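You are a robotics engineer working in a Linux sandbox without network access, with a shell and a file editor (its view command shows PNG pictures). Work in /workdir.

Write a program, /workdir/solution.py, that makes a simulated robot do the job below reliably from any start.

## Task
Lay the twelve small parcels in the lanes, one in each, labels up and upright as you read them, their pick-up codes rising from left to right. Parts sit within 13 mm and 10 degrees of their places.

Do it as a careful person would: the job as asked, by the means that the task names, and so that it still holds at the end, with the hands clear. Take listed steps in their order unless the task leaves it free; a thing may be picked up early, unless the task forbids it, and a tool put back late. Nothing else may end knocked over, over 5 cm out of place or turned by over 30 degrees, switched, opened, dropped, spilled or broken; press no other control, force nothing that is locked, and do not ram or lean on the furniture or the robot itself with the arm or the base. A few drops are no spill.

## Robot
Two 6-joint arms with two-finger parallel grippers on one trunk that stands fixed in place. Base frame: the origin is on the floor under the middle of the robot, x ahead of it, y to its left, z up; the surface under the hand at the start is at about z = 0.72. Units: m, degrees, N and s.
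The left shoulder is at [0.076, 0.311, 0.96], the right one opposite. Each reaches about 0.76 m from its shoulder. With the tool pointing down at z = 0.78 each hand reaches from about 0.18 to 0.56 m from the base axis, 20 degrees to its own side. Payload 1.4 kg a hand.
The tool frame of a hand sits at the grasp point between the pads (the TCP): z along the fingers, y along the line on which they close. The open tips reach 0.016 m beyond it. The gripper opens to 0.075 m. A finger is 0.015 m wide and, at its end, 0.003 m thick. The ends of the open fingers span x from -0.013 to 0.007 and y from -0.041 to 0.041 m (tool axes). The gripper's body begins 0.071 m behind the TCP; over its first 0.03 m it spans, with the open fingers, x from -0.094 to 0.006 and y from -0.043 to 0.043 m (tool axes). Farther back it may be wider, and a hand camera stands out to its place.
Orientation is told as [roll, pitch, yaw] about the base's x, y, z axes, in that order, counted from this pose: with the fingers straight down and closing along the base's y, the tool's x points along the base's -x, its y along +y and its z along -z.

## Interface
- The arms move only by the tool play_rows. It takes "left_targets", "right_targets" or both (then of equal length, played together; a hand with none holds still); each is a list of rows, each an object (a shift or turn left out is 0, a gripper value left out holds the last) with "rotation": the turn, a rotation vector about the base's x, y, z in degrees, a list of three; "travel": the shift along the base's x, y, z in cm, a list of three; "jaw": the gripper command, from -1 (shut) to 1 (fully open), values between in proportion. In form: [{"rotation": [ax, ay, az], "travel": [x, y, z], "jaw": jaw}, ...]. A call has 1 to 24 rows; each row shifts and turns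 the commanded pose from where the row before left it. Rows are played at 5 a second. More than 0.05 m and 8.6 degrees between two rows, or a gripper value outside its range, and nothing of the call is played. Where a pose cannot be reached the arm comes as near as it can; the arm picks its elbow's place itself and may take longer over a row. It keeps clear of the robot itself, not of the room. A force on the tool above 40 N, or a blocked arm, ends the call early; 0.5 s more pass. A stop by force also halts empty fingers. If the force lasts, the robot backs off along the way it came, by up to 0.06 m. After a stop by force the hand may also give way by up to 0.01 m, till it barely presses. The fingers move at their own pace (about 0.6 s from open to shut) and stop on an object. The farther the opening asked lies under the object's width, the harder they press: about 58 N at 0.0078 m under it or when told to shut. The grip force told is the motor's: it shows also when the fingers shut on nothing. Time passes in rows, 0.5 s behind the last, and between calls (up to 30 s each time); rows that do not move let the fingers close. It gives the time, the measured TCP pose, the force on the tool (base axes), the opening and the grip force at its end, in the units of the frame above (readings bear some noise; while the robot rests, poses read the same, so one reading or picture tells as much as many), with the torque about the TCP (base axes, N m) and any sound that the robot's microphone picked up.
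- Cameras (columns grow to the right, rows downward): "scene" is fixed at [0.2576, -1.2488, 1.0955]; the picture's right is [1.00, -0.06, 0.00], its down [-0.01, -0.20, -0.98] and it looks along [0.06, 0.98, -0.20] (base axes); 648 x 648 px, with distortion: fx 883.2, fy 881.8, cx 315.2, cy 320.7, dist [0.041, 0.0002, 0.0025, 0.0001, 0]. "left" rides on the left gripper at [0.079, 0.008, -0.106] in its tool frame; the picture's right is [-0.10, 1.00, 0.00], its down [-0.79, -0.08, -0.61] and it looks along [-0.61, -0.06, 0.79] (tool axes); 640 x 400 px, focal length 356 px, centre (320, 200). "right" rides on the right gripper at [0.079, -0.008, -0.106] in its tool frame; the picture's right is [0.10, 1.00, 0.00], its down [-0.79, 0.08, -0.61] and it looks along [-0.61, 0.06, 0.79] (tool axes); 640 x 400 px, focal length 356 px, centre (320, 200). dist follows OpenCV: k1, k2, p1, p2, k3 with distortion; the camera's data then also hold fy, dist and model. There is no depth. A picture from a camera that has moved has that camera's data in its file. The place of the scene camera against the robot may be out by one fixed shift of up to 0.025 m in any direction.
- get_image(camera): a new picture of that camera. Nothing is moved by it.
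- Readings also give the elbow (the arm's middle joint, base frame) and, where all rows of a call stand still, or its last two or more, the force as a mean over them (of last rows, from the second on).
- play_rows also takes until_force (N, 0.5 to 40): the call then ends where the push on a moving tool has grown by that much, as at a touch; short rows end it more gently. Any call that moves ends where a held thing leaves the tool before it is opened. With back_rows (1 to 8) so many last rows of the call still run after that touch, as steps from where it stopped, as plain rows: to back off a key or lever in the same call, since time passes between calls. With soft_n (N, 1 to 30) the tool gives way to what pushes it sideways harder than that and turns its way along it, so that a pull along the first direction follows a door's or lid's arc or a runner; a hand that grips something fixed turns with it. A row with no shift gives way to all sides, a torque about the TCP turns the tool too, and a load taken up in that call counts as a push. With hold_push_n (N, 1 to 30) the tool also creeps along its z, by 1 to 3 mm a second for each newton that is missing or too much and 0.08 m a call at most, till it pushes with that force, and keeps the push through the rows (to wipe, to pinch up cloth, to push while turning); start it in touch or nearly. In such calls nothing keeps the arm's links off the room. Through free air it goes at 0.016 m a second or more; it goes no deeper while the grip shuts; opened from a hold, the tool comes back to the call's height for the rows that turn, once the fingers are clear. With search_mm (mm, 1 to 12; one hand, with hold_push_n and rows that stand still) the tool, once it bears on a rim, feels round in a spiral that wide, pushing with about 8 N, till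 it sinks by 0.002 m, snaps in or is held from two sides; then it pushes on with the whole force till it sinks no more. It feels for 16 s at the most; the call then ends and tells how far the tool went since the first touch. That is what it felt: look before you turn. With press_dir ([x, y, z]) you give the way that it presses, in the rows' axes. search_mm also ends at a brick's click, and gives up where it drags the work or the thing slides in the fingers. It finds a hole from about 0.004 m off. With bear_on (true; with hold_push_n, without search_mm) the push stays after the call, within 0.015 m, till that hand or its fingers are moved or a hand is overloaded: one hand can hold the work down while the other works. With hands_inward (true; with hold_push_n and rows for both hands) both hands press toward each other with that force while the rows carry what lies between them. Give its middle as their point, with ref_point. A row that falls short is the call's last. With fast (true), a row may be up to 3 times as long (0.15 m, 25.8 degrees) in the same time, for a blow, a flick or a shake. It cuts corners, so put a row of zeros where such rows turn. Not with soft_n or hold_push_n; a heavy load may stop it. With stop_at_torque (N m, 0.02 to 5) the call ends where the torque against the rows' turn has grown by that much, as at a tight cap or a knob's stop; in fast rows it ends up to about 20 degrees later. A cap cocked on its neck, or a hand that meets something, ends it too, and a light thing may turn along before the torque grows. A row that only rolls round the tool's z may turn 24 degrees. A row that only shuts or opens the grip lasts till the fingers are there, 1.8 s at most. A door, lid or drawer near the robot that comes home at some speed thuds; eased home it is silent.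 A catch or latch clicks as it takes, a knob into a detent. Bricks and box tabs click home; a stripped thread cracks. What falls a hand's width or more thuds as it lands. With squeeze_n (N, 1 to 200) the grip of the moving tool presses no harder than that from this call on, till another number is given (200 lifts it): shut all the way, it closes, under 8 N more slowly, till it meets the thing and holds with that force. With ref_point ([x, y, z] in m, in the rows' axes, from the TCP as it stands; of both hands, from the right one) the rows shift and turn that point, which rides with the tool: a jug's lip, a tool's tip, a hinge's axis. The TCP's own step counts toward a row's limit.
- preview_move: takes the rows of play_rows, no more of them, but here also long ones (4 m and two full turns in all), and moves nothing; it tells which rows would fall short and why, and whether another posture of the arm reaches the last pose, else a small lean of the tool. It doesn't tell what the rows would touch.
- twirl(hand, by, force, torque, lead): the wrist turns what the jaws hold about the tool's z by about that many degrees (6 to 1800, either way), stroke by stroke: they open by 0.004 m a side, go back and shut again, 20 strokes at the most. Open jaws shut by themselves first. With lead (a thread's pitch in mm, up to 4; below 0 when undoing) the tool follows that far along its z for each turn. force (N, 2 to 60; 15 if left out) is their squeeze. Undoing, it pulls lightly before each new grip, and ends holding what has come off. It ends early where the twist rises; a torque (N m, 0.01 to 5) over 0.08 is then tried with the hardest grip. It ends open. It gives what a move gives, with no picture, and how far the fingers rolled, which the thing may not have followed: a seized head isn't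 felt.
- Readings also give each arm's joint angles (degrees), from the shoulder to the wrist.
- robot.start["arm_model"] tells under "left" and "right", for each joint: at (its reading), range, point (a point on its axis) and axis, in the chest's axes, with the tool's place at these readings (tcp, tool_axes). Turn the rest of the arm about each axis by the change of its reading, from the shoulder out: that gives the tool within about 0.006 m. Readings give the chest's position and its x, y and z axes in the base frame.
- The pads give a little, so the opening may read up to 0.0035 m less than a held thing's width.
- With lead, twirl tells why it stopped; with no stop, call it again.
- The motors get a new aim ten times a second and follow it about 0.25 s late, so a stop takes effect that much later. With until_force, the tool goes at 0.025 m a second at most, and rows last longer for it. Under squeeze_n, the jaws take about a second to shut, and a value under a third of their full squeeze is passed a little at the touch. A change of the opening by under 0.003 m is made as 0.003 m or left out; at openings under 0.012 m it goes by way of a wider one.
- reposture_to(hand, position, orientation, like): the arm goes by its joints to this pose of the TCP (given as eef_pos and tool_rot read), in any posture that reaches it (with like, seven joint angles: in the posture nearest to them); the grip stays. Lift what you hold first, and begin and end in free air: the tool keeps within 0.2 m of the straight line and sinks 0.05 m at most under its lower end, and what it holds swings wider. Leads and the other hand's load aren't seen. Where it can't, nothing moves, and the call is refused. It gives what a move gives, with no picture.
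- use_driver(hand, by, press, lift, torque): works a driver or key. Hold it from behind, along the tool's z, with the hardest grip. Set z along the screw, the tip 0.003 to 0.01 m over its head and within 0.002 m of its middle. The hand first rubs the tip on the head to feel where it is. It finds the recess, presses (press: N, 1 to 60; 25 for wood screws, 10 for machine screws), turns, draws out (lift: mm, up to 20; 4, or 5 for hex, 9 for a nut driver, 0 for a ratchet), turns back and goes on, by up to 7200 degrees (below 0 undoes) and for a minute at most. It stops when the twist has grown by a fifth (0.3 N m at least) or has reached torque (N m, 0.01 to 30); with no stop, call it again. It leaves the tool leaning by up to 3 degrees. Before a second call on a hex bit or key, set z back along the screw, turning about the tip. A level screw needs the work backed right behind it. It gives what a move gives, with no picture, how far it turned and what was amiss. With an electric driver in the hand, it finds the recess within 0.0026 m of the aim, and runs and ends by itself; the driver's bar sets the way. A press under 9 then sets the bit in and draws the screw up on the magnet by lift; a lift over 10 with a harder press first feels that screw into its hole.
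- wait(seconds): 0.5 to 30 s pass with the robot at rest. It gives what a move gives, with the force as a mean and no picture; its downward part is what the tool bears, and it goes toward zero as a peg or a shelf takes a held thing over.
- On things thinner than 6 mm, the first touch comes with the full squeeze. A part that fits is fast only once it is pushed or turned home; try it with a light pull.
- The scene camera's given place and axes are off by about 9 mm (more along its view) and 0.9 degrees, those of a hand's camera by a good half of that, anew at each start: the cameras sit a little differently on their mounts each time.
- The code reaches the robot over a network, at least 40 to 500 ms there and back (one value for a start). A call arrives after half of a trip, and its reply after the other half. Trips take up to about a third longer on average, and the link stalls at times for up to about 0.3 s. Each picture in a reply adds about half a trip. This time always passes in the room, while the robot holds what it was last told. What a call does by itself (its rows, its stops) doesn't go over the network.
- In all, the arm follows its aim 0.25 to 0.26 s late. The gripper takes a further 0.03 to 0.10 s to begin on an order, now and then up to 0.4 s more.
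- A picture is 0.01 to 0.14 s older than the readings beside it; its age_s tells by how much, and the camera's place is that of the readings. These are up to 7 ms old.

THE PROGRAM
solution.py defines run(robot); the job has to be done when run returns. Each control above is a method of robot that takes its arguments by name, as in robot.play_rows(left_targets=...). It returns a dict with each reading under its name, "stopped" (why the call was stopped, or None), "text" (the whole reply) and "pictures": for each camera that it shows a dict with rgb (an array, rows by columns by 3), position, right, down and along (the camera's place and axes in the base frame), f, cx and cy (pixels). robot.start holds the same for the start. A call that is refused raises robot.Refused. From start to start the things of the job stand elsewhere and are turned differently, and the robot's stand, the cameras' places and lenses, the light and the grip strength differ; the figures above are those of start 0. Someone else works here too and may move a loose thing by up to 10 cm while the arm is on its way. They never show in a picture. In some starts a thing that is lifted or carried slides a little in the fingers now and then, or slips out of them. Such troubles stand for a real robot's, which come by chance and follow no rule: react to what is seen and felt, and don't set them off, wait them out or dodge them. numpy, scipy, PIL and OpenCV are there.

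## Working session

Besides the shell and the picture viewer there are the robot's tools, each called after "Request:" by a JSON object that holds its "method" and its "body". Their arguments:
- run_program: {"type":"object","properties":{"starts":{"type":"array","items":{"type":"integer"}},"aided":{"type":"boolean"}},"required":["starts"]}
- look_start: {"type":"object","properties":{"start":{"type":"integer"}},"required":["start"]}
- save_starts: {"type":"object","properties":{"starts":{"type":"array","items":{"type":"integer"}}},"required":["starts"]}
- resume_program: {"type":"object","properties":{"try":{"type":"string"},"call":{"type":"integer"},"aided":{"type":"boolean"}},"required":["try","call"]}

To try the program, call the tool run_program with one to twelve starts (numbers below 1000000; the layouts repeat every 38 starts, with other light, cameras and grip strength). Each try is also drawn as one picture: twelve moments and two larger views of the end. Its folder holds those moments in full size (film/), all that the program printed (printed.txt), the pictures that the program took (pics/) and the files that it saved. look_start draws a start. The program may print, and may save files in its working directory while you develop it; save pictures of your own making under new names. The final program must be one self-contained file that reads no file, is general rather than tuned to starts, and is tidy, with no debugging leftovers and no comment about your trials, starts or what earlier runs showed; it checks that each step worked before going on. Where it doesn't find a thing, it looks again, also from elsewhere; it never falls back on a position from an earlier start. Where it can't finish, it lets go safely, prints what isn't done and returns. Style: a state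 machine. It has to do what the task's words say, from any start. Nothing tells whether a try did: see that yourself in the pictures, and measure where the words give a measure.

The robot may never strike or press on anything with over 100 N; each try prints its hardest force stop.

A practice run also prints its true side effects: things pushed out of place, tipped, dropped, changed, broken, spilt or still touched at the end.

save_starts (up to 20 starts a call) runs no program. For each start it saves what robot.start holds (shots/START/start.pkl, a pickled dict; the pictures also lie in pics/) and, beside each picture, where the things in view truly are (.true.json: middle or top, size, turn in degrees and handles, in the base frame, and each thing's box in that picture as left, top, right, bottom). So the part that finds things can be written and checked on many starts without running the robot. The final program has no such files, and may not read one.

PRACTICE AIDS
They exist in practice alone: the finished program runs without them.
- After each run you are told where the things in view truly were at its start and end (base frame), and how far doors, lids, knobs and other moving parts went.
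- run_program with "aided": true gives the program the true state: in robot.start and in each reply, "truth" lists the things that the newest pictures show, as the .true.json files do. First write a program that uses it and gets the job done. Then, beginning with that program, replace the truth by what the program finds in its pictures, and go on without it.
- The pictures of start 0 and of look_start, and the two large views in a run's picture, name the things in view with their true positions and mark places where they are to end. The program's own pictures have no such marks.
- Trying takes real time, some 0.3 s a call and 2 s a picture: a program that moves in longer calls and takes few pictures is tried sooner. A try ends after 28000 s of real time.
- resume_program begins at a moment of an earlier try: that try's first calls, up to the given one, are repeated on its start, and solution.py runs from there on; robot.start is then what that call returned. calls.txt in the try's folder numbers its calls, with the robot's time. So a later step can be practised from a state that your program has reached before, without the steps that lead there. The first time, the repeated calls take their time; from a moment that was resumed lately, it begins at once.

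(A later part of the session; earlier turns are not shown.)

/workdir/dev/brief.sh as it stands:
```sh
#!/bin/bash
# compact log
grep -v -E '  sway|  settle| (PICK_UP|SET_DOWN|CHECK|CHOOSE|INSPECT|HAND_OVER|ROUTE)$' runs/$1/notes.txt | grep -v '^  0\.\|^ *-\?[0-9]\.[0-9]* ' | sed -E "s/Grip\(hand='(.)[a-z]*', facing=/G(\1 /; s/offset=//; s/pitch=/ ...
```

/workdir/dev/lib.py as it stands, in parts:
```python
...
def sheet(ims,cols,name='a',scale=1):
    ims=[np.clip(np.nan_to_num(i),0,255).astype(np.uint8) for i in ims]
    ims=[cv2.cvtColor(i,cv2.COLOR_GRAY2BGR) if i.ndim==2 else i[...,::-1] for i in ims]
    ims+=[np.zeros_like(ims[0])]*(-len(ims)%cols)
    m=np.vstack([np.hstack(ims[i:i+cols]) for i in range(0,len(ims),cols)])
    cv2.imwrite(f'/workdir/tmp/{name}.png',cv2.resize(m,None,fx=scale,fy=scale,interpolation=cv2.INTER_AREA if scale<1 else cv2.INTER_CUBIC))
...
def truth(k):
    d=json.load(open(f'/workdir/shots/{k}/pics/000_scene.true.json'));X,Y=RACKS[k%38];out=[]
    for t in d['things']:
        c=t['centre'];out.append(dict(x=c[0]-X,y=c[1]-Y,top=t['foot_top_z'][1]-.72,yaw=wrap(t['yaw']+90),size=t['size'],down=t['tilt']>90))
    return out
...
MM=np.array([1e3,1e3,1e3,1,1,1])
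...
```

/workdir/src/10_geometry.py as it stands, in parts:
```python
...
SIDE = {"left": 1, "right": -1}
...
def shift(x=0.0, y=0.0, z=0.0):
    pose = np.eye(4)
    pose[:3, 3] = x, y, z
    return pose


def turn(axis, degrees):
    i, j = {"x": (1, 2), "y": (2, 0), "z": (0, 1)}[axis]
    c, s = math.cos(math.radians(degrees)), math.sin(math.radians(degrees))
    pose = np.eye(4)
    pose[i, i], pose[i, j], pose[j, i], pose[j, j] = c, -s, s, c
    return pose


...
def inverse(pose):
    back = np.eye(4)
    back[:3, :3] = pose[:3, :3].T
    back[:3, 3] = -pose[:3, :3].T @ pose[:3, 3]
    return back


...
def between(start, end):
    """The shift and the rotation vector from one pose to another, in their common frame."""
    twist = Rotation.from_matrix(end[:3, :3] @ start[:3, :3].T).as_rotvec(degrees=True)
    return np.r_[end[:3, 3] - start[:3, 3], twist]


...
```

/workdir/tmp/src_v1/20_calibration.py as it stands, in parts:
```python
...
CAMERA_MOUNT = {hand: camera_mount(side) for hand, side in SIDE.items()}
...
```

```bash
cd /workdir && bash dev/brief.sh 010_start9 | cut -c1-150 | head -230
```

```text
 0 0 0.0 ORIENT
 3 4 2.4 SURVEY
 52 82 53.1 calibration True [ 0.627 -0.005 -0.083 0.001 -0.002 -0.001 0.161 -1.394 -0.209 1.512 -0.593 -0.813 0.535 4.705 -1.191 -0.443 0.001 0.002 -
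 53 143 65.9 parcels 12 
 7012 n=4 [-196.4 -192.1 16.3] yaw -6.1 tilt 0 [124. 56. 32.6]
 7021c n=3 [ 0.4 -180.1 29.8] yaw -0.5 tilt 0 [116. 52. 35.6]
 7035 n=4 [-149.8 73.9 14.5] yaw 21.9 tilt 0 [124. 56. 29.1]
 7053 n=5 [-205.3 -446.6 20. ] yaw -58.7 tilt 0 [124. 56. 40.1]
 7120 n=5 [-189. 437.1 18.1] yaw 95.1 tilt 0 [124. 56. 36.2]
 7146 n=2 [ 1.3 325. 26.1] yaw -0.3 tilt 0 [124. 56. 28.2]
 7280 n=3 [-177.1 273.3 18.7] yaw 0.2 tilt 0 [124. 56. 37.3]
 7304 n=4 [-1.1 35.6 26.3] yaw 0.1 tilt 0 [124. 56. 28.5]
 7340c n=5 [-218.2 -300.9 17.5] yaw -178.4 tilt 0 [116. 52. 34.9]
 7415 n=3 [-216.5 -42.3 19.9] yaw 4.2 tilt 0 [124. 56. 39.9]
 ?c n=0 [-212.7 183.7 14.9] yaw 168.8 tilt 180 [111.6 50.7 29.9]
 ?c n=0 [-198.7 -116.4 21.8] yaw 177.8 tilt 180 [116.5 48.1 43.6]
 53 147 65.9 move None [-0.213 0.184 0.015] 169 G(l 180, 0.025, 0) False
 55 167 91.7 box 1.0 [-1.7 0.8 -0. 0. -0. 0.3]
 58 172 97.6 shut [-0.4 -1. 0.2 0.1 0.3 -0.2] 0.0516 22.8
 62 191 110.2 read [((0.9188655614852905), 7102, ([ -67.8, 3.2, -4.3, 4.6, -179.8, 0.2]))]
 62 191 110.2 grasp [ 6.1 3.7 0.8 -0. 0.3 1.7]
 66 203 118.9 taken [ 0.6 1.1 -0.3 -0.1 -0.2 -0.3] 0.0516 0.0516
 70 217 128.9 onward 1.9657 [-0.225 0.144 0. ] 15.0
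 72 224 134.3 held [-1. 0.2 -0.1 -0.1 -0.1 0.1] 0.0516
 74 229 138.8 down [ 0.5 0.5 1.2 0. 0. -0.1] [0.9, 2.0, 1.1]
 77 234 142.4 label [-0.2 0.3 0.3 0.3 0.8 0.3]
 77 235 142.4 move None [-0.199 -0.116 0.022] 178 G(r 180, 0.025, 0) False
 79 239 146.9 box 1.0 [-0. 2. -0. 0. -0. 0.6]
 82 244 152.6 shut [ 1.8 0.8 -0.8 0.2 -0.1 -0. ] 0.0498 20.5
 87 264 166.2 read [((0.9211871027946472), 7208, ([ -69.6, -3.7, -2.7, -1.7, -179.8, 1.9]))]
 87 264 166.2 grasp [ 5.8 -5.4 -2. -0.8 0.7 -0.3]
 93 280 177.6 taken [-0.5 -0.3 0. 0. -0.2 0.1] 0.0498 0.0498
 97 295 187.3 onward 2.6364 [-0.225 -0.12 0. ] 0.0
 99 304 192.7 held [-1.2 0.3 0.4 0.2 -0.1 0.1] 0.0498
 101 310 197.2 down [-0.8 -0.2 0.1 0. 0. -0.1] [-0.3, 0.4, -0.5]
 104 315 200.3 label [-2.5 1. -0.8 0.1 0.7 0.1]
 104 316 200.3 move 7415 [-0.217 -0.042 0.02 ] 4 G(r 0, 0.0, -26) (([ 0. , -0.396, 0.012]), 0)
 107 329 211.0 label [ 1.9 3.5 -1.2 -1.2 1.2 0.1]
 112 337 219.7 shut [-1.4 -0.1 -0.4 -0. 0.2 -0. ] 0.0537 22.5
 115 347 225.7 held [ 2.3 0.3 -1.9 -0.5 0.4 0.4] 0.0537
 117 352 230.1 down [ 0.2 -0. -2. 0. 0.2 0.1] [-3.2, 0.6, -0.8]
 122 359 234.8 label [ 0.7 0.4 -1.3 -1. 1.3 -0.7]
 122 361 234.8 move 7035 [-0.15 0.074 0.015] 22 G(l 0, 0.0, -26) (([0. , 0.252, 0.012]), 0)
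 127 371 245.8 label [ 2.2 -0.1 -1. -0.3 4.1 0.4]
 130 376 251.8 shut [ 2.8 -0.2 -0.4 0.3 -0. 0.1] 0.0549 21.9
 133 385 256.7 held [ 1. -0.4 -0.4 -0.5 3.5 -0.2] 0.0549
 135 391 261.1 down [ 0.8 0.8 0.3 0. -0.1 -0.1] [0.8, -0.6, -0.1]
 138 395 264.3 label False
 140 398 266.3 label [ 1.7 -1.5 -0.6 -0.5 4.4 -0.6]
 140 399 266.3 move 7102 [-0.225 0.144 0.015] 15 G(l 0, 0.0, -34) (([0. , 0.108, 0.012]), 0)
 142 404 271.6 label False
 144 408 274.7 label [-0.2 -1.3 -0.3 0.1 1.7 0.1]
 147 414 282.2 shut [-0.2 -0.1 0. -0.1 0. 0.1] 0.0516 20.2
 150 422 287.6 held [-0.9 0.3 -1. 0.4 0.5 -0. ] 0.0516
 154 431 294.4 down [ 0.4 0.2 0.5 -0.2 -0.1 -0. ] [0.5, -0.1, 2.1]
 157 435 297.8 label False
 159 437 299.9 label [-0.1 -0.5 -0. 0.2 0.8 0. ]
 159 439 299.9 move 7208 [-0.227 -0.119 0.021] 0 G(r 0, 0.0, -34) (([ 0. , -0.108, 0.012]), 0)
 164 448 310.4 label [ 2.4 2.5 -1.3 -0.5 1.3 -0.3]
 168 453 317.3 shut [ 0.1 1.3 -0.4 0.1 -0.3 -0.1] 0.0498 21.5
 171 460 322.7 held [ 0.5 0.5 -1.3 -0.4 0.7 0.3] 0.0498
 173 464 326.9 down [-0.3 -0.5 1.5 0.1 0. -0.1] [0.7, -0.6, -1.3]
 178 469 331.4 label False
 180 472 333.5 label [-1.8 0.4 -1. -0.2 1.4 0.2]
 180 474 333.5 move 7340 [-0.218 -0.301 0.017] -178 G(r 180, 0.0, 0) (([-0.145, -0.336, 0. ]), -75)
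 182 478 339.1 label [-2.8 -1.1 -1.2 0. -1.4 -0.1]
 185 483 345.1 shut [-0.4 0.7 -1.4 0.3 0.4 0. ] 0.0516 22.4
 188 491 351.3 held [-2.2 0.2 -3. -0.3 -0.6 0.1] 0.0516
 192 497 358.3 down [ 0.3 -0.1 -1.4 -0.2 -0.1 0. ] [0.6, -0.3, -0.9]
 195 501 362.0 label [ 2.3 -0.3 -1.1 -0.1 -1.6 -0.2]
 195 502 362.0 move 7340 [-0.145 -0.338 0.016] -75 G(r 0, 0.0, -26) (([ 0. , -0.324, 0.012]), 0)
 198 509 370.6 label False
 200 511 373.3 label [ 0.1 -1. -0.8 0.6 1.2 0.2]
 203 517 380.9 shut [-0.3 -0.3 -1.5 -0. -0.1 -0.2] 0.0519 21.9
 206 526 386.2 held [-0.7 0.9 -1.3 -0.4 0.4 -0.1] 0.0519
 208 531 390.5 down [ 1.2 0.6 2. 0. -0.1 -0.1] [-1.7, 0.5, -0.2]
 211 534 393.7 label False
 213 537 395.8 label [-0.1 0.2 -1.1 0.1 1.5 -0.2]
 213 539 395.8 move 7012 [-0.196 -0.192 0.016] -6 G(r 0, 0.0, 0) (([-0.165, -0.096, 0. ]), -75)
 215 543 400.9 label [ 2.4 1.9 -0.6 -0.9 2. 0.4]
 218 548 407.1 shut [ 0.9 -0.3 -0.1 0.2 -0.1 0. ] 0.0519 21.6
 221 556 412.5 held [ 0.4 0.3 -1. -0.5 1.4 -0.1] 0.0519
 223 560 416.9 down [-1.1 0.1 -1.3 -0.2 -0.1 -0. ] [2.2, 0.0, -0.3]
 226 564 420.3 label [ 0.6 -1.5 -0.5 -0.9 1.6 -0.3]
 226 565 420.3 move 7012 [-0.166 -0.097 0.016] -75 G(l 0, 0.0, -26) (([0. , 0.396, 0.012]), 0)
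 229 574 431.4 label [ 3. -4.4 0. -1.4 1. -0.2]
 232 578 437.6 shut [-0. -0.1 1.2 -0. 0.3 0.2] 0.0516 20.8
 235 585 444.2 held [ 0.7 0.3 0.3 -1.3 1. -0.1] 0.0516
 237 590 448.6 down [ 0.9 1.3 -0.7 0.1 -0.1 0.2] [-0.3, 1.0, 0.1]
 240 592 451.8 label False
 242 594 453.6 label [ 2.3 0.2 -0.1 -0.9 1.3 -0. ]
 242 596 453.6 move 7053 [-0.205 -0.447 0.02 ] -59 G(r 0, 0.0, 0) (([-0.165, -0.096, 0. ]), -75)
 245 603 461.8 label [ 0.3 2.3 -0.6 -1. -0.4 -0.2]
 248 607 467.9 shut [-1.2 -0.8 -2. -0.1 0.1 -0.1] 0.0516 22.5
 251 614 473.1 held [ 0.4 -0.1 -1.8 -0.3 -2.4 -0.3] 0.0516
 253 618 477.6 down [-0.6 0.2 0. -0.1 -0. 0.2] [0.4, 0.4, -1.6]
 256 622 480.8 label [ 2.3 -0.7 -0. -0.4 -1.3 0. ]
 256 622 480.8 move 7053 [-0.165 -0.098 0.02 ] -75 G(l 0, 0.0, -26) (([0. , 0.18 , 0.012]), 0)
 259 631 491.6 label [ 2.4 -4.7 0.2 -0.7 -2.7 -0.4]
 263 635 498.8 shut [-3.8 -0.7 -2.7 0.1 0.4 0.4] 0.0516 22.8
 266 642 504.2 held [ 0.2 -0.1 -0.1 0. -3.1 -0.1] 0.0516
 268 646 508.5 down [ 1.3 -0.2 3.6 0. -0.4 0.2] [0.9, -0.3, -0.5]
 271 649 511.6 label False
 273 651 513.5 label [ 1.5 -4. -0. -0.2 -2.4 0.8]
 273 654 513.5 move 7304 [-0.001 0.036 0.026] 0 G(l 0, -0.025, -34) (([-0.165, -0.096, 0. ]), 0)
 275 658 519.4 label [ 0.4 1. 0.2 0.1 -0.1 -0. ]
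 280 664 528.6 shut [-0.2 1.3 -1.7 0.1 -0.1 -0.3] 0.0513 21.0
 283 668 533.0 held False 0.0513
 289 677 542.8 down [-0.2 -0.8 4.1 0. 0.1 0.2] [-0.1, -0.3, 0.5]
 292 680 545.9 label [ 1. -0.2 0. 0.2 -0.1 -1.1]
 292 681 545.9 move 7304 [-0.164 -0.097 0.014] -1 G(r 0, 0.0, -26) (([ 0. , -0.252, 0.012]), 0)
 295 687 555.4 label [ 2.1 2.7 -0.3 -0.2 0.9 0.2]
 298 690 561.5 shut [-0.9 -0.2 -1.9 -0.2 0.3 0.1] 0.051 21.7
 301 695 566.3 held [-0. -0.5 -0.7 -0. -0.1 0. ] 0.051
 303 698 570.6 down [-0.1 0.1 -0.9 -0. 0.3 0.2] [-2.9, -0.4, 0.6]
 306 702 573.7 label False
 308 704 575.6 label [ 0.1 1. -0.3 0.2 0.5 0.6]
 308 704 575.6 move 7120 [-0.189 0.437 0.018] 95 G(l 0, -0.025, -34) (([0. , 0.036, 0.012]), 0)
 313 712 586.0 label [ 1.7 -2. -0.6 -0. 1.4 0.1]
 317 716 593.3 shut [-1.1 1.4 -1.2 0.1 0.3 -0.1] 0.0534 21.1
 322 725 600.8 held [-0. 0.1 0.1 -0.2 0.9 0.2] 0.0534
 325 730 606.5 down [ 0. 0.8 0.6 0.1 0.2 -0. ] [2.9, -1.6, -1.7]
 328 733 609.6 label [-1.2 -0.1 -0.4 0.1 1.9 -0.6]
 328 735 609.6 move 7146 [0.001 0.325 0.026] 0 G(l 0, 0.0, -26) (([-0.165, 0.144, 0. ]), 0)
 330 739 615.0 label False
 332 741 617.1 label [ 0.8 -2. 0.2 1.1 1.4 -0.2]
 336 746 625.3 shut [ 0.5 0.9 -0.1 -0.2 -0.1 -0.2] 0.051 21.6
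 339 752 630.1 held [-1.7 -0.4 2.1 1.5 2. -0.8] 0.051
 342 758 635.8 down [ 0.6 -0.5 1.3 -0. -0.2 0.1] [0.4, 0.9, -0.1]
 345 761 639.3 label False
 347 764 642.0 label [-0.9 -0.8 -0.2 0.4 1.2 0.2]
 347 764 642.0 move 7146 [-0.166 0.143 0.014] 0 G(r 0, -0.025, -34) (([ 0. , -0.036, 0.012]), 0)
 350 771 651.4 label [1.9 1.4 1.2 1.3 1. 0.2]
 353 775 657.4 shut [-0.2 0.4 -0.8 0. -0.1 -0. ] 0.0513 22.6
 356 781 662.2 held [-1.5 -0.1 1.5 1.2 1.4 -0.5] 0.0513
 359 786 667.7 down [-1.5 -1.1 -0.9 0. 0.3 0. ] [-0.9, -0.5, -0.6]
 364 791 672.4 label [-2.3 -3.2 0.6 1.2 1.4 -0.2]
 364 793 672.4 move 7021 [ 0. -0.18 0.03] -1 G(r 0, 0.0, -26) (([-0.165, 0.072, 0. ]), 0)
 366 797 677.1 label False
 368 799 679.4 label [ 1.2 1.6 -0.6 0.3 1.2 0.9]
 374 805 689.9 shut [ 1.7 -1.4 2.8 0. -0.4 0.2] 0.0498 22.5
 377 810 694.7 held [ 0.2 0.7 -0.1 0.3 0.4 -0.2] 0.0498
 379 814 699.1 down [ 0.6 0.8 1.1 0. -0.2 -0.2] [-0.3, 0.0, -1.0]
 382 817 702.6 label False
 384 820 704.7 label [-0.3 0.6 -0.4 0.4 0.8 -0.2]
 384 820 704.7 move 7021 [-0.165 0.072 0.017] 0 G(l 0, 0.0, -26) (([0. , 0.324, 0.012]), 0)
 387 826 714.2 label False
 389 829 717.3 label [ 0.5 -0.9 -0.4 0.5 0.9 0.1]
 392 834 724.8 shut [ 0.1 0.4 -0.6 0.2 0.3 0.1] 0.0498 22.3
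 397 842 731.5 held [0. 0.1 0.4 0.1 0.4 0.3] 0.0498
 401 848 738.2 down [ 1.1 -0. 3.9 -0.1 -0.2 0.2] [-0.7, -0.5, 0.2]
 406 854 742.9 label False
 408 857 745.2 label [ 0.9 -0.5 -0.2 0.4 1. 0.5]
 408 859 745.2 move 7280 [-0.177 0.273 0.019] 0 G(l 0, 0.0, 0) (([-0.165, 0.12 , 0. ]), 60)
 410 864 750.4 label [ 2.1 -0.1 -0.7 0.4 -0.8 0.2]
 413 868 756.5 shut [ 1.1 -0.1 -0.6 -0. -0.2 0.2] 0.0546 21.8
 416 876 761.6 held [ 0.5 0.3 -1.5 -0.1 -3.3 -0.3] 0.0546
 418 881 766.1 down [ 0.3 -0.5 -0.3 0.1 -0. 0.2] [1.4, -0.4, -1.5]
 423 887 770.9 label [ 0.4 -0.2 -0.8 0.6 -0.2 0.6]
 423 887 770.9 move 7280 [-0.165 0.12 0.018] 61 G(r 0, 0.0, -26) (([ 0. , -0.18 , 0.012]), 0)
 426 896 780.8 label [ 1.9 2.1 0.2 -0.5 -2.5 -0.1]
 430 903 788.4 shut [-0.9 -0.1 -2.3 0. -0.1 0. ] 0.0543 21.9
 433 910 793.9 held [ 0.6 -0.1 0.7 -0.5 -3.2 0.3] 0.0543
 435 914 798.1 down [ 1.6 0.1 2.1 0.4 -0.3 -0.2] [-0.6, -0.1, -0.7]
 438 917 801.6 label False
 442 921 805.1 label [-1. -1.6 -0.7 -0.4 -1.4 -0.4]
 442 921 805.1 SURVEY
 500 1006 867.1 parcels 12 
 7012 n=2 [ 7.1 398.6 22. ] yaw 0.5 tilt 0 [124. 52.6 32.6]
 7021c n=2 [ 2.6 325.2 27.2] yaw 0.5 tilt 0 [116. 50.8 35.6]
 7035 n=3 [ 0.7 250.5 26.9] yaw -0.3 tilt 0 [124. 55.9 29.1]
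 7053 n=2 [ 1. 177.1 32.6] yaw 1.5 tilt 0 [124. 52.6 40.1]
 7102c n=2 [ -2.5 108.8 29.8] yaw 0.3 tilt 0 [111.6 52.6 29.9]
 7120 n=2 [-1.2 35.8 28.9] yaw -0.8 tilt 0 [124. 54.4 36.2]
 7146 n=2 [ -2.8 -37.8 25.3] yaw -0.0 tilt 0 [124. 52.3 28.2]
 7208c n=2 [ -1.2 -106.6 30.8] yaw 0.1 tilt 0 [116.5 50.8 43.6]
 7280 n=3 [ -2.3 -184. 31.2] yaw -1.8 tilt 0 [124. 55.3 37.3]
 7304 n=3 [ -0.7 -253.2 25.6] yaw 0.1 tilt 0 [124. 52. 28.5]
 7340c n=2 [ 6. -326.3 20.8] yaw -0.6 tilt 0 [116. 52.9 34.9]
 7415 n=3 [ 2.3 -396.1 28.9] yaw 0.5 tilt 0 [124. 54.7 39.9]
 500 1006 867.1 move 7012 [0.007 0.399 0.022] 1 G(l 0, 0.0, -26) (([0. , 0.396, 0.012]), 0)
 502 1019 889.5 label [-1. -3.9 1.9 -2. -1.7 -1.5]
 509 1026 900.0 shut [ 3.8 -0.3 1.7 0.1 -0.5 -0. ] 0.0519 21.1
 512 1031 903.6 held [-4.9 0.6 5. -1.2 1. -0.5] 0.0519
 517 1038 911.7 down [ 1.6 -0.2 -0.3 -0. 0.1 -0. ] [-1.6, 0.6, -0.2]
 520 1042 915.2 label False
 522 1044 917.3 label [ 2. -0.2 -0.2 -1. 1.3 -0.5]
 522 1044 917.3 move 7340 [ 0.006 -0.326 0.021] -1 G(r 0, 0.0, -26) (([ 0. , -0.324, 0.012]), 0)
 525 1050 924.6 label False
 529 1054 928.6 label [-0.6 1.8 1.2 0.2 -1.1 0.3]
 535 1062 938.3 shut [ 5.1 -0.1 2.1 -0.2 -0.7 -0. ] 0.0519 22.2
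 538 1067 941.7 held [-3.5 0.5 5.1 0.5 0.3 -0.1] 0.0516
 541 1073 947.2 down [-0.2 0.6 1.8 -0. 0.1 0.2] [-0.8, 0.4, -0.7]
 544 1076 950.4 label False
 546 1079 952.5 label [-1.2 0.6 -1.2 0.4 1.6 0.3]
 546 1079 952.5 SURVEY
 606 1186 1039.9 parcels 12 
 7012 n=2 [ -6.3 392.8 36.9] yaw -2.4 tilt 0 [124. 52.9 32.6]
 7021c n=3 [ 1.4 324.4 29.4] yaw 0.4 tilt 0 [116. 50.8 35.6]
 7035 n=3 [ 3.4 250.3 24.3] yaw -0.8 tilt 0 [124. 55.9 29.1]
 7053 n=3 [ 2.2 176.8 31.6] yaw 1.2 tilt 0 [124. 52.6 40.1]
 7102c n=2 [ -2.4 110.4 29.4] yaw 0.4 tilt 0 [111.6 52.6 29.9]
 7120 n=2 [ 1.7 32.9 25.4] yaw -1.1 tilt 0 [124. 54.4 36.2]
 7146 n=2 [ -6.3 -38.5 28.5] yaw 0.1 tilt 0 [124. 52.3 28.2]
 7208c n=4 [ -1.1 -107.8 30.8] yaw -0.0 tilt 0 [116.5 50.8 43.6]
 7280 n=5 [ -0.2 -182.7 28.9] yaw -0.9 tilt 0 [124. 55.3 37.3]
 7304 n=3 [ 0.9 -252.5 23.9] yaw 0.2 tilt 0 [124. 52. 28.5]
 7340c n=3 [ -0.3 -324.6 26.9] yaw 0.2 tilt 0 [116. 52.9 34.9]
 7415 n=4 [ 2.8 -396.4 28.7] yaw 0.1 tilt 0 [124. 54.7 39.9]
 606 1186 1039.9 move 7012 [-0.006 0.393 0.037] -2 G(l 0, 0.0, -26) (([0. , 0.396, 0.012]), 0)
 608 1190 1046.1 label False
 610 1192 1048.2 label False
 610 1192 1048.2 SURVEY
 658 1271 1101.0 parcels 12 
 7012 n=3 [ 1. 395.1 28.6] yaw -0.9 tilt 0 [124. 52.9 32.6]
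 7021c n=2 [ 1.5 324.3 29.3] yaw 0.3 tilt 0 [116. 50.8 35.6]
 7035 n=2 [ 2. 250.3 25.8] yaw -0.7 tilt 0 [124. 55.9 29.1]
 7053 n=3 [ 1.9 176.9 32.1] yaw 1.3 tilt 0 [124. 52.6 40.1]
 7102c n=2 [ -3.8 109.4 31.4] yaw 0.6 tilt 0 [111.6 52.6 29.9]
 7120 n=2 [ 0.8 33.4 26.4] yaw -1.0 tilt 0 [124. 54.4 36.2]
 7146 n=2 [ -3.2 -38.4 26.1] yaw -0.2 tilt 0 [124. 52.3 28.2]
 7208c n=2 [ -0.1 -108.6 30.4] yaw -0.1 tilt 0 [116.5 50.8 43.6]
 7280 n=3 [ -1. -183.4 29.6] yaw -1.3 tilt 0 [124. 55.3 37.3]
 7304 n=2 [ -2.9 -253. 27.7] yaw -0.4 tilt 0 [124. 52. 28.5]
 7340c n=2 [ 6.1 -324.5 20. ] yaw 0.2 tilt 0 [116. 52.9 34.9]
 7415 n=3 [ 5.5 -396.6 25.8] yaw 0.0 tilt 0 [124. 54.7 39.9]
 658 1272 1101.0 move 7415 [ 0.005 -0.397 0.026] 0 G(r 0, 0.0, -34) (([ 0. , -0.396, 0.012]), 0)
 660 1287 1125.1 label [-0.2 2.5 1. 0.2 -0.2 0.4]
 663 1291 1130.9 shut [-0.1 -0.5 -1.6 0.1 0.1 0.2] 0.054 22.0
 666 1296 1134.1 held [-0.7 0.8 0.8 0. 0.8 -0.5] 0.054
```

```bash
cd /workdir && ls shots | tr '\n' ' '; python - <<'E'
import sys; sys.path.insert(0,'dev')
from lib import *
for t in truth(35): print({k:np.round(v,3) for k,v in t.items()})
E
bash dev/brief.sh 010_start35 | cut -c1-160 | head -120; grep sway runs/010_start9/notes.txt | sed -n '1,400p' | awk 'NR%12==0' | cut -c1-80
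```

```text
0 1 10 11 12 13 14 15 16 17 18 19 2 20 21 22 23 24 25 26 27 28 29 3 30 31 32 33 34 35 36 37 38 4 45 5 6 7 8 9  0 0 0.0 ORIENT
 3 4 2.0 SURVEY
 81 126 70.2 calibration True [ 0.463 0.052 0.188 0.002 0.002 0.001 -0.156 -1.202 0.203 1.447 0.436 1.632 -0.066 -1.603 -1.294 -0.684 0.004 -0.001 -0.006 -0.597
 89 180 113.8 parcels 12 
 7012 n=4 [-180.9 -176.8 16.5] yaw 0.1 tilt 0 [124. 56. 33.]
 7021c n=2 [ 96.2 -163.5 18.1] yaw -90.1 tilt 0 [116. 52. 36.1]
 7035 n=8 [-178.9 78. 14.7] yaw 161.0 tilt 0 [124. 56. 29.3]
 7053 n=5 [-194.5 -379.2 20.3] yaw -16.7 tilt 0 [124. 56. 40.7]
 7120 n=5 [-166.4 431.4 17.7] yaw -62.5 tilt 0 [124. 56. 35.3]
 7146 n=3 [ 0.6 324.7 26.1] yaw -0.0 tilt 0 [124. 56. 28.1]
 7280 n=4 [-191.7 306.7 18.6] yaw 0.1 tilt 0 [124. 56. 37.1]
 7304 n=3 [-0.9 35.7 26.3] yaw 0.1 tilt 0 [124. 56. 28.5]
 7340c n=5 [-170.7 -272.6 16.9] yaw -176.5 tilt 0 [116. 52. 33.8]
 7415 n=4 [-187.9 -18.2 20. ] yaw -3.8 tilt 0 [124. 56. 40.1]
 ?c n=0 [-189.4 208.1 15.2] yaw 158.6 tilt 180 [113.3 51. 30.3]
 ?c n=0 [-183.7 -98.1 22.4] yaw 2.0 tilt 180 [116.6 47.3 44.8]
 89 181 113.8 move None [-0.189 0.208 0.015] 159 G(l 180, 0.025, 0) False
 96 192 124.9 box 1.0 [-0.1 0.7 -0. 0. 0. -0. ]
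 98 196 129.2 shut [-0.7 -0.3 -0.5 0.2 0.1 -0.3] 0.0516 21.7
 103 217 142.1 read [((0.9225044846534729), 7102, ([ -68.6, -0.5, -0.7, 4. , -179.6, -0.6]))]
 103 217 142.1 grasp [7.5 1.4 0.5 0.2 0.7 1.6]
 106 227 149.4 taken [ 1.8 -0.4 -0.2 -0.2 0.1 0.1] 0.0516 0.0516
 109 239 157.7 onward 2.4141 [-0.225 0.192 0. ] 75.0
 116 252 167.4 held [ 0.6 0.4 1. -0.3 -0.7 0.2] 0.0516
 119 259 172.6 down [-0.3 -0.8 0.4 -0.2 0.1 0.1] [-0.9, -1.4, 0.0]
 122 263 175.9 label [ 0.3 1.3 0.2 -0. 0.7 0.1]
 122 264 175.9 move None [-0.184 -0.098 0.022] 2 G(l 0, 0.025, 0) False
 126 274 188.1 box 0.9688 [-2.9 0.5 -0. 0. 0. -0.3]
 131 281 195.9 shut [-1.3 0.7 -2.3 0.2 0.2 -0.1] 0.0498 21.3
 141 309 212.7 read [((0.9182242155075073), 7208, ([ 7.2, -0.7, -1.8, -0.1, 0.2, -0. ]))]
 141 309 212.7 grasp [ 8.2 -2.3 1.3 -0.4 0.8 0.7]
 145 321 220.8 taken [ 0.4 -0.4 -1. -0.1 0.2 -0.1] 0.0498 0.0498
 148 333 229.4 onward 0.6683 [ 0. -0.108 0.012] 0.0
 152 342 235.2 held [ 0.3 0.5 0.7 -0.2 -0.2 0.2] 0.0498
 154 348 239.3 down [ 0.8 0.3 0.2 -0.2 0.1 0.2] [0.9, 0.1, -0.3]
 157 352 242.2 label [-1.9 0.9 -1.6 -0.5 1.8 0.3]
 157 353 242.2 move 7102 [-0.226 0.193 0.015] 75 G(l 0, 0.0, -18) (([0. , 0.108, 0.012]), 0)
 160 364 252.7 label False
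 162 366 255.2 label [-0.1 -1.4 -0.1 0.3 1.4 0.2]
 165 371 261.9 shut [-0. 1.4 -1.5 -0. 0. -0.2] 0.0516 20.5
 168 381 267.3 held [ 0.9 0. 0.5 0.2 0.8 -0.1] 0.0516
 170 385 271.5 down [ 0. 0. -0.7 -0. 0.1 -0. ] [0.3, 0.0, -0.1]
 178 393 278.5 label False
 185 400 284.2 label [ 1.7 -1.5 -0.3 0.1 1.7 0.3]
 185 402 284.2 move 7304 [-0.001 0.036 0.026] 0 G(r 0, 0.0, -26) (([ 0. , -0.252, 0.012]), 0)
 188 410 293.7 label [ 0.3 0.9 -0. -0. 0.4 0. ]
 191 415 299.5 shut [ 0.1 -1.2 -0.8 -0.3 0.2 -0.1] 0.0508 25.3
 194 421 304.6 held [ 0.5 -0.6 0.7 0. 0.1 -0. ] 0.0508
 197 427 309.8 down [ 0.6 -0.6 -0.1 -0.2 0.2 -0. ] [-0.6, -0.6, 0.1]
 202 432 314.2 label False
 204 435 316.7 label [-0. -0.1 -0.4 0.1 1.3 0.4]
 204 436 316.7 move 7120 [-0.166 0.431 0.018] -63 G(l 0, 0.0, -10) (([0. , 0.036, 0.012]), 0)
 212 447 328.6 label [ 0. 0.4 -0.6 -0.2 2.2 0.1]
 215 452 334.5 shut [ 0.2 -0.9 -0.9 -0.1 -0.1 0.3] 0.0536 21.1
 223 464 344.9 held [-0.6 0.2 -0.1 -0.2 1.8 -0.2] 0.0536
 225 469 348.9 down [ 0.3 -0.8 0.2 0.1 0.1 -0. ] [-0.3, 1.5, -0.6]
 233 476 356.3 label [ 0.1 -0.9 -0.5 -0.1 2.2 0.4]
 233 477 356.3 move 7146 [0.001 0.325 0.026] 0 G(l 0, 0.0, -18) (([ 0. , -0.036, 0.012]), 0)
 240 485 364.6 label False
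 242 488 366.5 label [ 1.2 -0.6 -0.2 0.7 1.7 -0.4]
 245 493 373.2 shut [ 0.7 -1. -0.7 -0.2 -0.2 -0.1] 0.0512 20.7
 ! 246 stopped in row 5 (left hand): the held thing left the tool; the commanded pose is now the measured one ['stopped in row 5 (left hand): the held thing lef
 246 495 374.8 STOP stopped in row 5 (left hand): the held thing left the tool; the commanded pose is now the measured one
 246 495 374.8 RECOVER
 247 497 377.2 SURVEY
 344 625 485.2 parcels 12 
 7012 n=5 [-181.2 -176.7 15.6] yaw 0.2 tilt 0 [124. 56. 33.]
 7021c n=3 [ 98.2 -165.7 16.1] yaw -90.4 tilt 0 [116. 52. 36.1]
 7035 n=4 [-179.1 77.9 13.8] yaw 160.8 tilt 0 [124. 56. 29.3]
 7053 n=5 [-194.6 -379.2 20. ] yaw -16.7 tilt 0 [124. 56. 40.7]
 7102c n=4 [ 1.6 106.7 26.9] yaw 0.2 tilt 0 [113.3 52.6 30.3]
 7120 n=2 [-0.9 34.5 29.6] yaw 0.3 tilt 0 [124. 54.6 35.3]
 7146 n=3 [ -8. 324.9 23.1] yaw -3.6 tilt 0 [124. 52.2 28.1]
 7208c n=2 [ -0.5 -105.3 28.6] yaw 0.5 tilt 0 [116.6 50.8 44.8]
 7280 n=4 [-191.8 306.7 18.5] yaw 0.1 tilt 0 [124. 56. 37.1]
 7304 n=2 [ 0.1 -252.9 23.9] yaw 0.4 tilt 0 [124. 51.8 28.5]
 7340c n=5 [-170.4 -272.7 15.8] yaw -176.4 tilt 0 [116. 52. 33.8]
 7415 n=4 [-188.4 -17.8 19.9] yaw -3.6 tilt 0 [124. 56. 40.1]
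 344 627 485.2 move 7146 [-0.008 0.325 0.023] -4 G(l 0, 0.0, -10) (([ 0. , -0.036, 0.012]), 0)
 348 632 493.0 label [ 0.4 -1.5 0.8 0. 0.3 -0.8]
 351 636 498.7 shut [ 0.5 -1.1 0.1 -0.1 -0. -0.2] 0.0514 26.2
 354 642 504.0 held [-1.8 -1.4 3. 0.6 1.8 0.7] 0.0514
 357 646 509.3 down [-0.7 -0.7 -0.3 0.2 0. 0. ] [0.7, 0.1, -0.2]
 360 648 512.4 label [-1.5 -2.6 0. 0.4 1.2 1. ]
 360 650 512.4 move 7012 [-0.181 -0.177 0.016] 0 G(l 0, 0.025, -26) (([0. , 0.396, 0.012]), 0)
 367 656 520.6 label False
 371 660 524.3 label [ 1.4 -0.3 -0.4 -0.6 2.1 0.5]
 ! 373 None ["left hand out of reach, approached as far as the arm can: row 1 (row 1: the arm would meet the robot's body; short by 0.008 m and 0.0 degrees)"]
 ! 374 None ["left hand out of reach, approached as far as the arm can: row 1 (row 1: the arm would meet the robot's body; short by 0.01 m and 0.0 degrees)"]
 ! 375 None ["left hand out of reach, approached as far as the arm can: row 1 (row 1: the arm would meet the robot's body; short by 0.01 m and 0.0 degrees)"]
 ! 376 None ["left hand out of reach, approached as far as the arm can: row 1 (row 1: the arm would meet the robot's body; short by 0.01 m and 0.0 degrees)"]
 ! 377 None ["left hand out of reach, approached as far as the arm can: row 1 (row 1: the arm would meet the robot's body; short by 0.01 m and 0.0 degrees)"]
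 377 664 531.0 RECOVER
 378 667 535.9 SURVEY
 462 780 639.4 parcels 12 
 7012 n=3 [-181.1 -177.1 16.3] yaw 0.2 tilt 0 [124. 56. 33.]
 7021c n=3 [ 99.2 -165.5 15.6] yaw -90.4 tilt 0 [116. 52. 36.1]
 7035 n=5 [-178.6 77.2 12.8] yaw 160.8 tilt 0 [124. 56. 29.3]
 7053 n=4 [-194.6 -379.5 19.9] yaw -16.7 tilt 0 [124. 56. 40.7]
 7102c n=4 [ 2.4 106.8 25. ] yaw 0.1 tilt 0 [113.3 52.6 30.3]
 7120 n=4 [-0.7 34.7 29.2] yaw 0.4 tilt 0 [124. 54.6 35.3]
 7146 n=3 [ -2.1 -37.9 27.3] yaw 1.2 tilt 0 [124. 52.4 28.1]
 7208c n=2 [ -2. -109. 33.7] yaw 0.1 tilt 0 [116.6 50.8 44.8]
 7280 n=4 [-192. 306.6 18.7] yaw 0.1 tilt 0 [124. 56. 37.1]
 7304 n=2 [ 1.7 -252.8 21.6] yaw 0.1 tilt 0 [124. 51.8 28.5]
 7340c n=3 [-170.6 -272.8 16.2] yaw -176.6 tilt 0 [116. 52. 33.8]
 7415 n=2 [-189.3 -17.9 20.1] yaw -3.8 tilt 0 [124. 56. 40.1]
 462 781 639.4 move 7012 [-0.181 -0.177 0.016] 0 G(l 0, 0.025, -26) (([0. , 0.396, 0.012]), 0)
 469 791 653.1 label False
 471 793 655.4 label [ 1.3 0.1 -0.5 -0.8 2.2 0.4]
 ! 474 None ["left hand out of reach, approached as far as the arm can: row 1 (row 1: the arm would meet the robot's body; short by 0.008 m and 0.0 degrees)"]
 ! 475 None ["left hand out of reach, approached as far as the arm can: row 1 (row 1: the arm would meet the robot's body; short by 0.008 m and 0.0 degrees)"]
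 ! 476 None ["left hand out of reach, approached as far as the arm can: row 1 (row 1: the arm would meet the robot's body; short by 0.008 m and 0.0 degrees)"]
 ! 477 None ["left hand out of reach, approached as far as the arm can: row 1 (row 1: the arm would meet the robot's body; short by 0.008 m and 0.0 degrees)"]
 ! 478 None ["left hand out of reach, approached as far as the arm can: row 1 (row 1: the arm would meet the robot's body; short by 0.008 m and 0.0 degrees)"]
 478 799 663.6 RECOVER
 479 802 668.4 SURVEY
 553 921 765.8 parcels 12 
 7012 n=3 [-181.1 -177.3 17.6] yaw 0.2 tilt 0 [124. 56. 33.]
 7021c n=4 [ 99.2 -165.4 15.5] yaw -90.3 tilt 0 [116. 52. 36.1]
  20   31   22.8   sway [ 0.1  0.8 -0.1] 77.0395
  38   56   41.1   sway [-0.   1.  -0.2] 85.4356
  72  224  134.3   sway [ 0.4 -0.3 -0.1] 39.0751
 133  385  256.7   sway [ 0.5  0.5 -0.2] 43.7792
 178  469  331.4   sway [ 0.7 -0.5  0.5] 50.8026
 226  564  420.3   sway [ 0.1 -0.7  0.1] 80.0028
 275  658  519.4   sway [0.4 0.6 0.2] 42.3666
 330  739  615.0   sway [ 0.5  0.6 -0.2] 51.1098
 382  817  702.6   sway [ 0.5 -0.6  0.3] 53.7672
 423  887  770.9   sway [ 0.3  0.8 -0.3] 77.238
 454  936  819.9   sway [ 0.8 -0.3  0.2] 55.6415
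 475  958  840.9   sway [ 0.1  0.8 -0.1] 83.2921
 495  981  860.4   sway [ 0.2  0.4 -0.3] 58.5396
 544 1076  950.4   sway [ 0.9 -0.6  0.4] 46.8042
 564 1101  973.1   sway [ 0.6 -0.7 -0.1] 81.166
 583 1126  992.8   sway [ 0.   0.9 -0.4] 76.2454
 605 1181 1036.3   sway [ 0.6 -0.2 -0. ] 53.1716
 627 1212 1068.5   sway [ 0.3  0.8 -0.3] 67.9931
 645 1232 1085.1   sway [ 0.2 -0.5  0. ] 66.2884
 674 1306 1145.8   sway [0.8 0.6 1.1] 47.1666
 718 1368 1212.2   sway [ 0.5 -0.6  0.5] 55.9831
 736 1389 1230.6   sway [ 0.6 -0.2  0.1] 84.3515
 756 1461 1280.9   sway [ 0.7 -0.3  0.2] 60.5111
 791 1523 1331.3   sway [ 0.   0.8 -0.5] 72.0478
 809 1556 1349.9   sway [ 0.2  0.7 -0.1] 76.2643
 831 1645 1409.7   sway [ 0.4 -0.   0.3] 53.9434
 852 1685 1442.4   sway [ 0.4 -0.6  0.1] 76.795
 870 1707 1460.1   sway [ 0.7 -0.9  0.3] 51.4412
 893 1777 1516.1   sway [ 0.5 -0.2  0.4] 53.1945
 914 1811 1545.3   sway [ 0.4 -0.7  0.1] 71.7644
 932 1837 1562.9   sway [ 0.4 -0.5  0.2] 45.9292
 954 1916 1622.0   sway [0.2 0.2 0.4] 41.0863
 972 1941 1640.5   sway [ 0.5 -0.4  0.3] 71.2667Traceback (most recent call last):
  File "<stdin>", line 3, in <module>
    return _wrapfunc(a, 'round', decimals=decimals, out=out)
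    return _wrapit(obj, method, *args, **kwds)
    result = getattr(arr, method)(*args, **kwds)
numpy._core._exceptions._UFuncOutputCastingError: Cannot cast ufunc 'multiply' output from dtype('float64') to dtype('bool') with casting rule 'same_kind'
```

```bash
cd /workdir && python - <<'E'
import sys; sys.path.insert(0,'dev')
from lib import *
for t in truth(35): print(*[f'{k}={np.round(v,3) if k!="down" else v}' for k,v in t.items()])
# told mount
for k in (0,1,2,3,9,35):
    S=pickle.load(open(f'shots/{k}/start.pkl','rb'))
    for h in SIDE:
        r,p,y=S[h+'_tool_rot'];T=shift(*S[h+'_eef_pos'])@turn('z',y)@turn('y',p)@turn('x',r);P=S['pictures'][h]
        c=shift(*P['position']);c[:3,:3]=np.c_[P['right'],P['down'],P['along']]
        print(k,h,between(CAMERA_MOUNT[h],inverse(T)@c)*MM,S[h+'_tool_rot'],P['f'])
print(S.keys()); print(S['pictures']['left'].keys())
E
ls runs/010_start35; tail -5 runs/010_start35/calls.txt | cut -c1-200; ls shots/35/pics
```

```text
x=-0.181 y=-0.177 top=0.033 yaw=0.0 size=[0.05 0.12 0.03] down=False
x=0.097 y=-0.165 top=0.036 yaw=-90.0 size=[0.05 0.12 0.04] down=False
x=-0.179 y=0.077 top=0.029 yaw=161.0 size=[0.06 0.12 0.03] down=False
x=-0.195 y=-0.379 top=0.042 yaw=-17.0 size=[0.05 0.12 0.04] down=False
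x=-0.189 y=0.208 top=0.03 yaw=159.0 size=[0.05 0.11 0.03] down=True
x=-0.166 y=0.43 top=0.036 yaw=-63.0 size=[0.06 0.12 0.04] down=False
x=0.0 y=0.324 top=0.043 yaw=0.0 size=[0.05 0.12 0.03] down=False
x=-0.183 y=-0.098 top=0.042 yaw=-178.0 size=[0.05 0.12 0.04] down=True
x=-0.191 y=0.306 top=0.039 yaw=0.0 size=[0.06 0.12 0.04] down=False
x=0.0 y=0.036 top=0.041 yaw=0.0 size=[0.05 0.12 0.03] down=False
x=-0.17 y=-0.273 top=0.034 yaw=-176.0 size=[0.05 0.12 0.03] down=False
x=-0.188 y=-0.019 top=0.038 yaw=-4.0 size=[0.05 0.12 0.04] down=False
0 left [-0.3   0.56  0.26  0.04  0.01  0.01] [0.6, -0.1, 0.1] 356.2
0 right [ 1.29 -0.28  0.72  0.04  0.02 -0.02] [0.3, -0.2, -0.1] 356.2
1 left [ 0.98 -0.1  -0.22  0.08 -0.    0.05] [0.2, 0.8, -0.2] 356.2
1 right [-0.31  0.01  0.13  0.08  0.05 -0.  ] [-0.1, -0.1, 0.0] 356.2
2 left [ 1.07  0.09 -0.34 -0.05 -0.03  0.06] [0.1, -0.2, 0.0] 356.2
2 right [-0.46 -0.01  0.3  -0.01 -0.01  0.05] [0.1, 0.3, 0.0] 356.2
3 left [ 0.77 -0.95 -0.47 -0.04 -0.01  0.1 ] [0.1, -0.1, -0.1] 356.2
3 right [-0.49  0.47  0.19 -0.03  0.08  0.04] [0.2, 0.1, 0.0] 356.2
9 left [ 0.2   0.42 -0.27 -0.11 -0.08  0.04] [0.8, -0.1, 0.1] 356.2
9 right [ 0.43 -0.6   0.12 -0.08 -0.07  0.03] [0.0, 0.2, 0.0] 356.2
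35 left [ 0.73 -0.76  0.06 -0.02  0.01  0.02] [-0.3, 0.2, 0.0] 356.2
35 right [-0.3   0.65  0.85  0.03  0.01  0.03] [0.2, 0.2, 0.2] 356.2
dict_keys(['stopped', 'text', 't', 'left_eef_pos', 'left_tool_rot', 'left_contact_force', 'left_wrist_torque', 'left_finger_gap', 'left_gripper_force', 'left_joint angles', 'left_elbow', 'right_eef_pos', 'right_tool_rot', 'right_contact_force', 'right_wrist_torque', 'right_finger_gap', 'right_gripper_force', 'right_joint angles', 'right_elbow', 'chest position', 'chest axes', 'pictures', 'arm_model'])
dict_keys(['position', 'right', 'down', 'along', 'f', 'cx', 'cy', 'age_s', 'rgb'])
calls.txt
film
film.png
notes.txt
pics
printed.txt
solution.py
states.pkl
views.pkl
1458 1976.8 s play_rows
1459 1977.7 s play_rows
1460 1978.5 s play_rows
1461 1979.3 s play_rows
1462 1984.2 s play_rows
000_left.json
000_left.png
000_left.true.json
000_right.json
000_right.png
000_right.true.json
000_scene.json
000_scene.png
000_scene.true.json
```

View /workdir/shots/35/pics/000_scene.png

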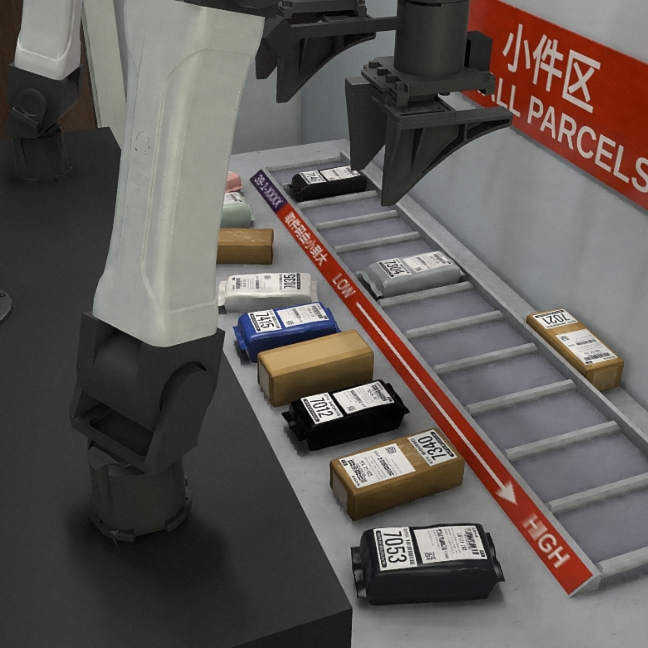

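```bash
cd /workdir && python - <<'E'
import sys; sys.path.insert(0,'dev')
from lib import *
ims=[]
for k in range(38):
    im=cv2.imread(f'shots/{k}/pics/000_scene.png')[100:648,150:648,::-1].copy()
    im=cv2.resize(im,(249,274),interpolation=cv2.INTER_AREA);cv2.putText(im,str(k),(5,25),0,.8,(255,255,0),2);ims.append(im)
sheet(ims,8)
E
```

```text
(no output)
```

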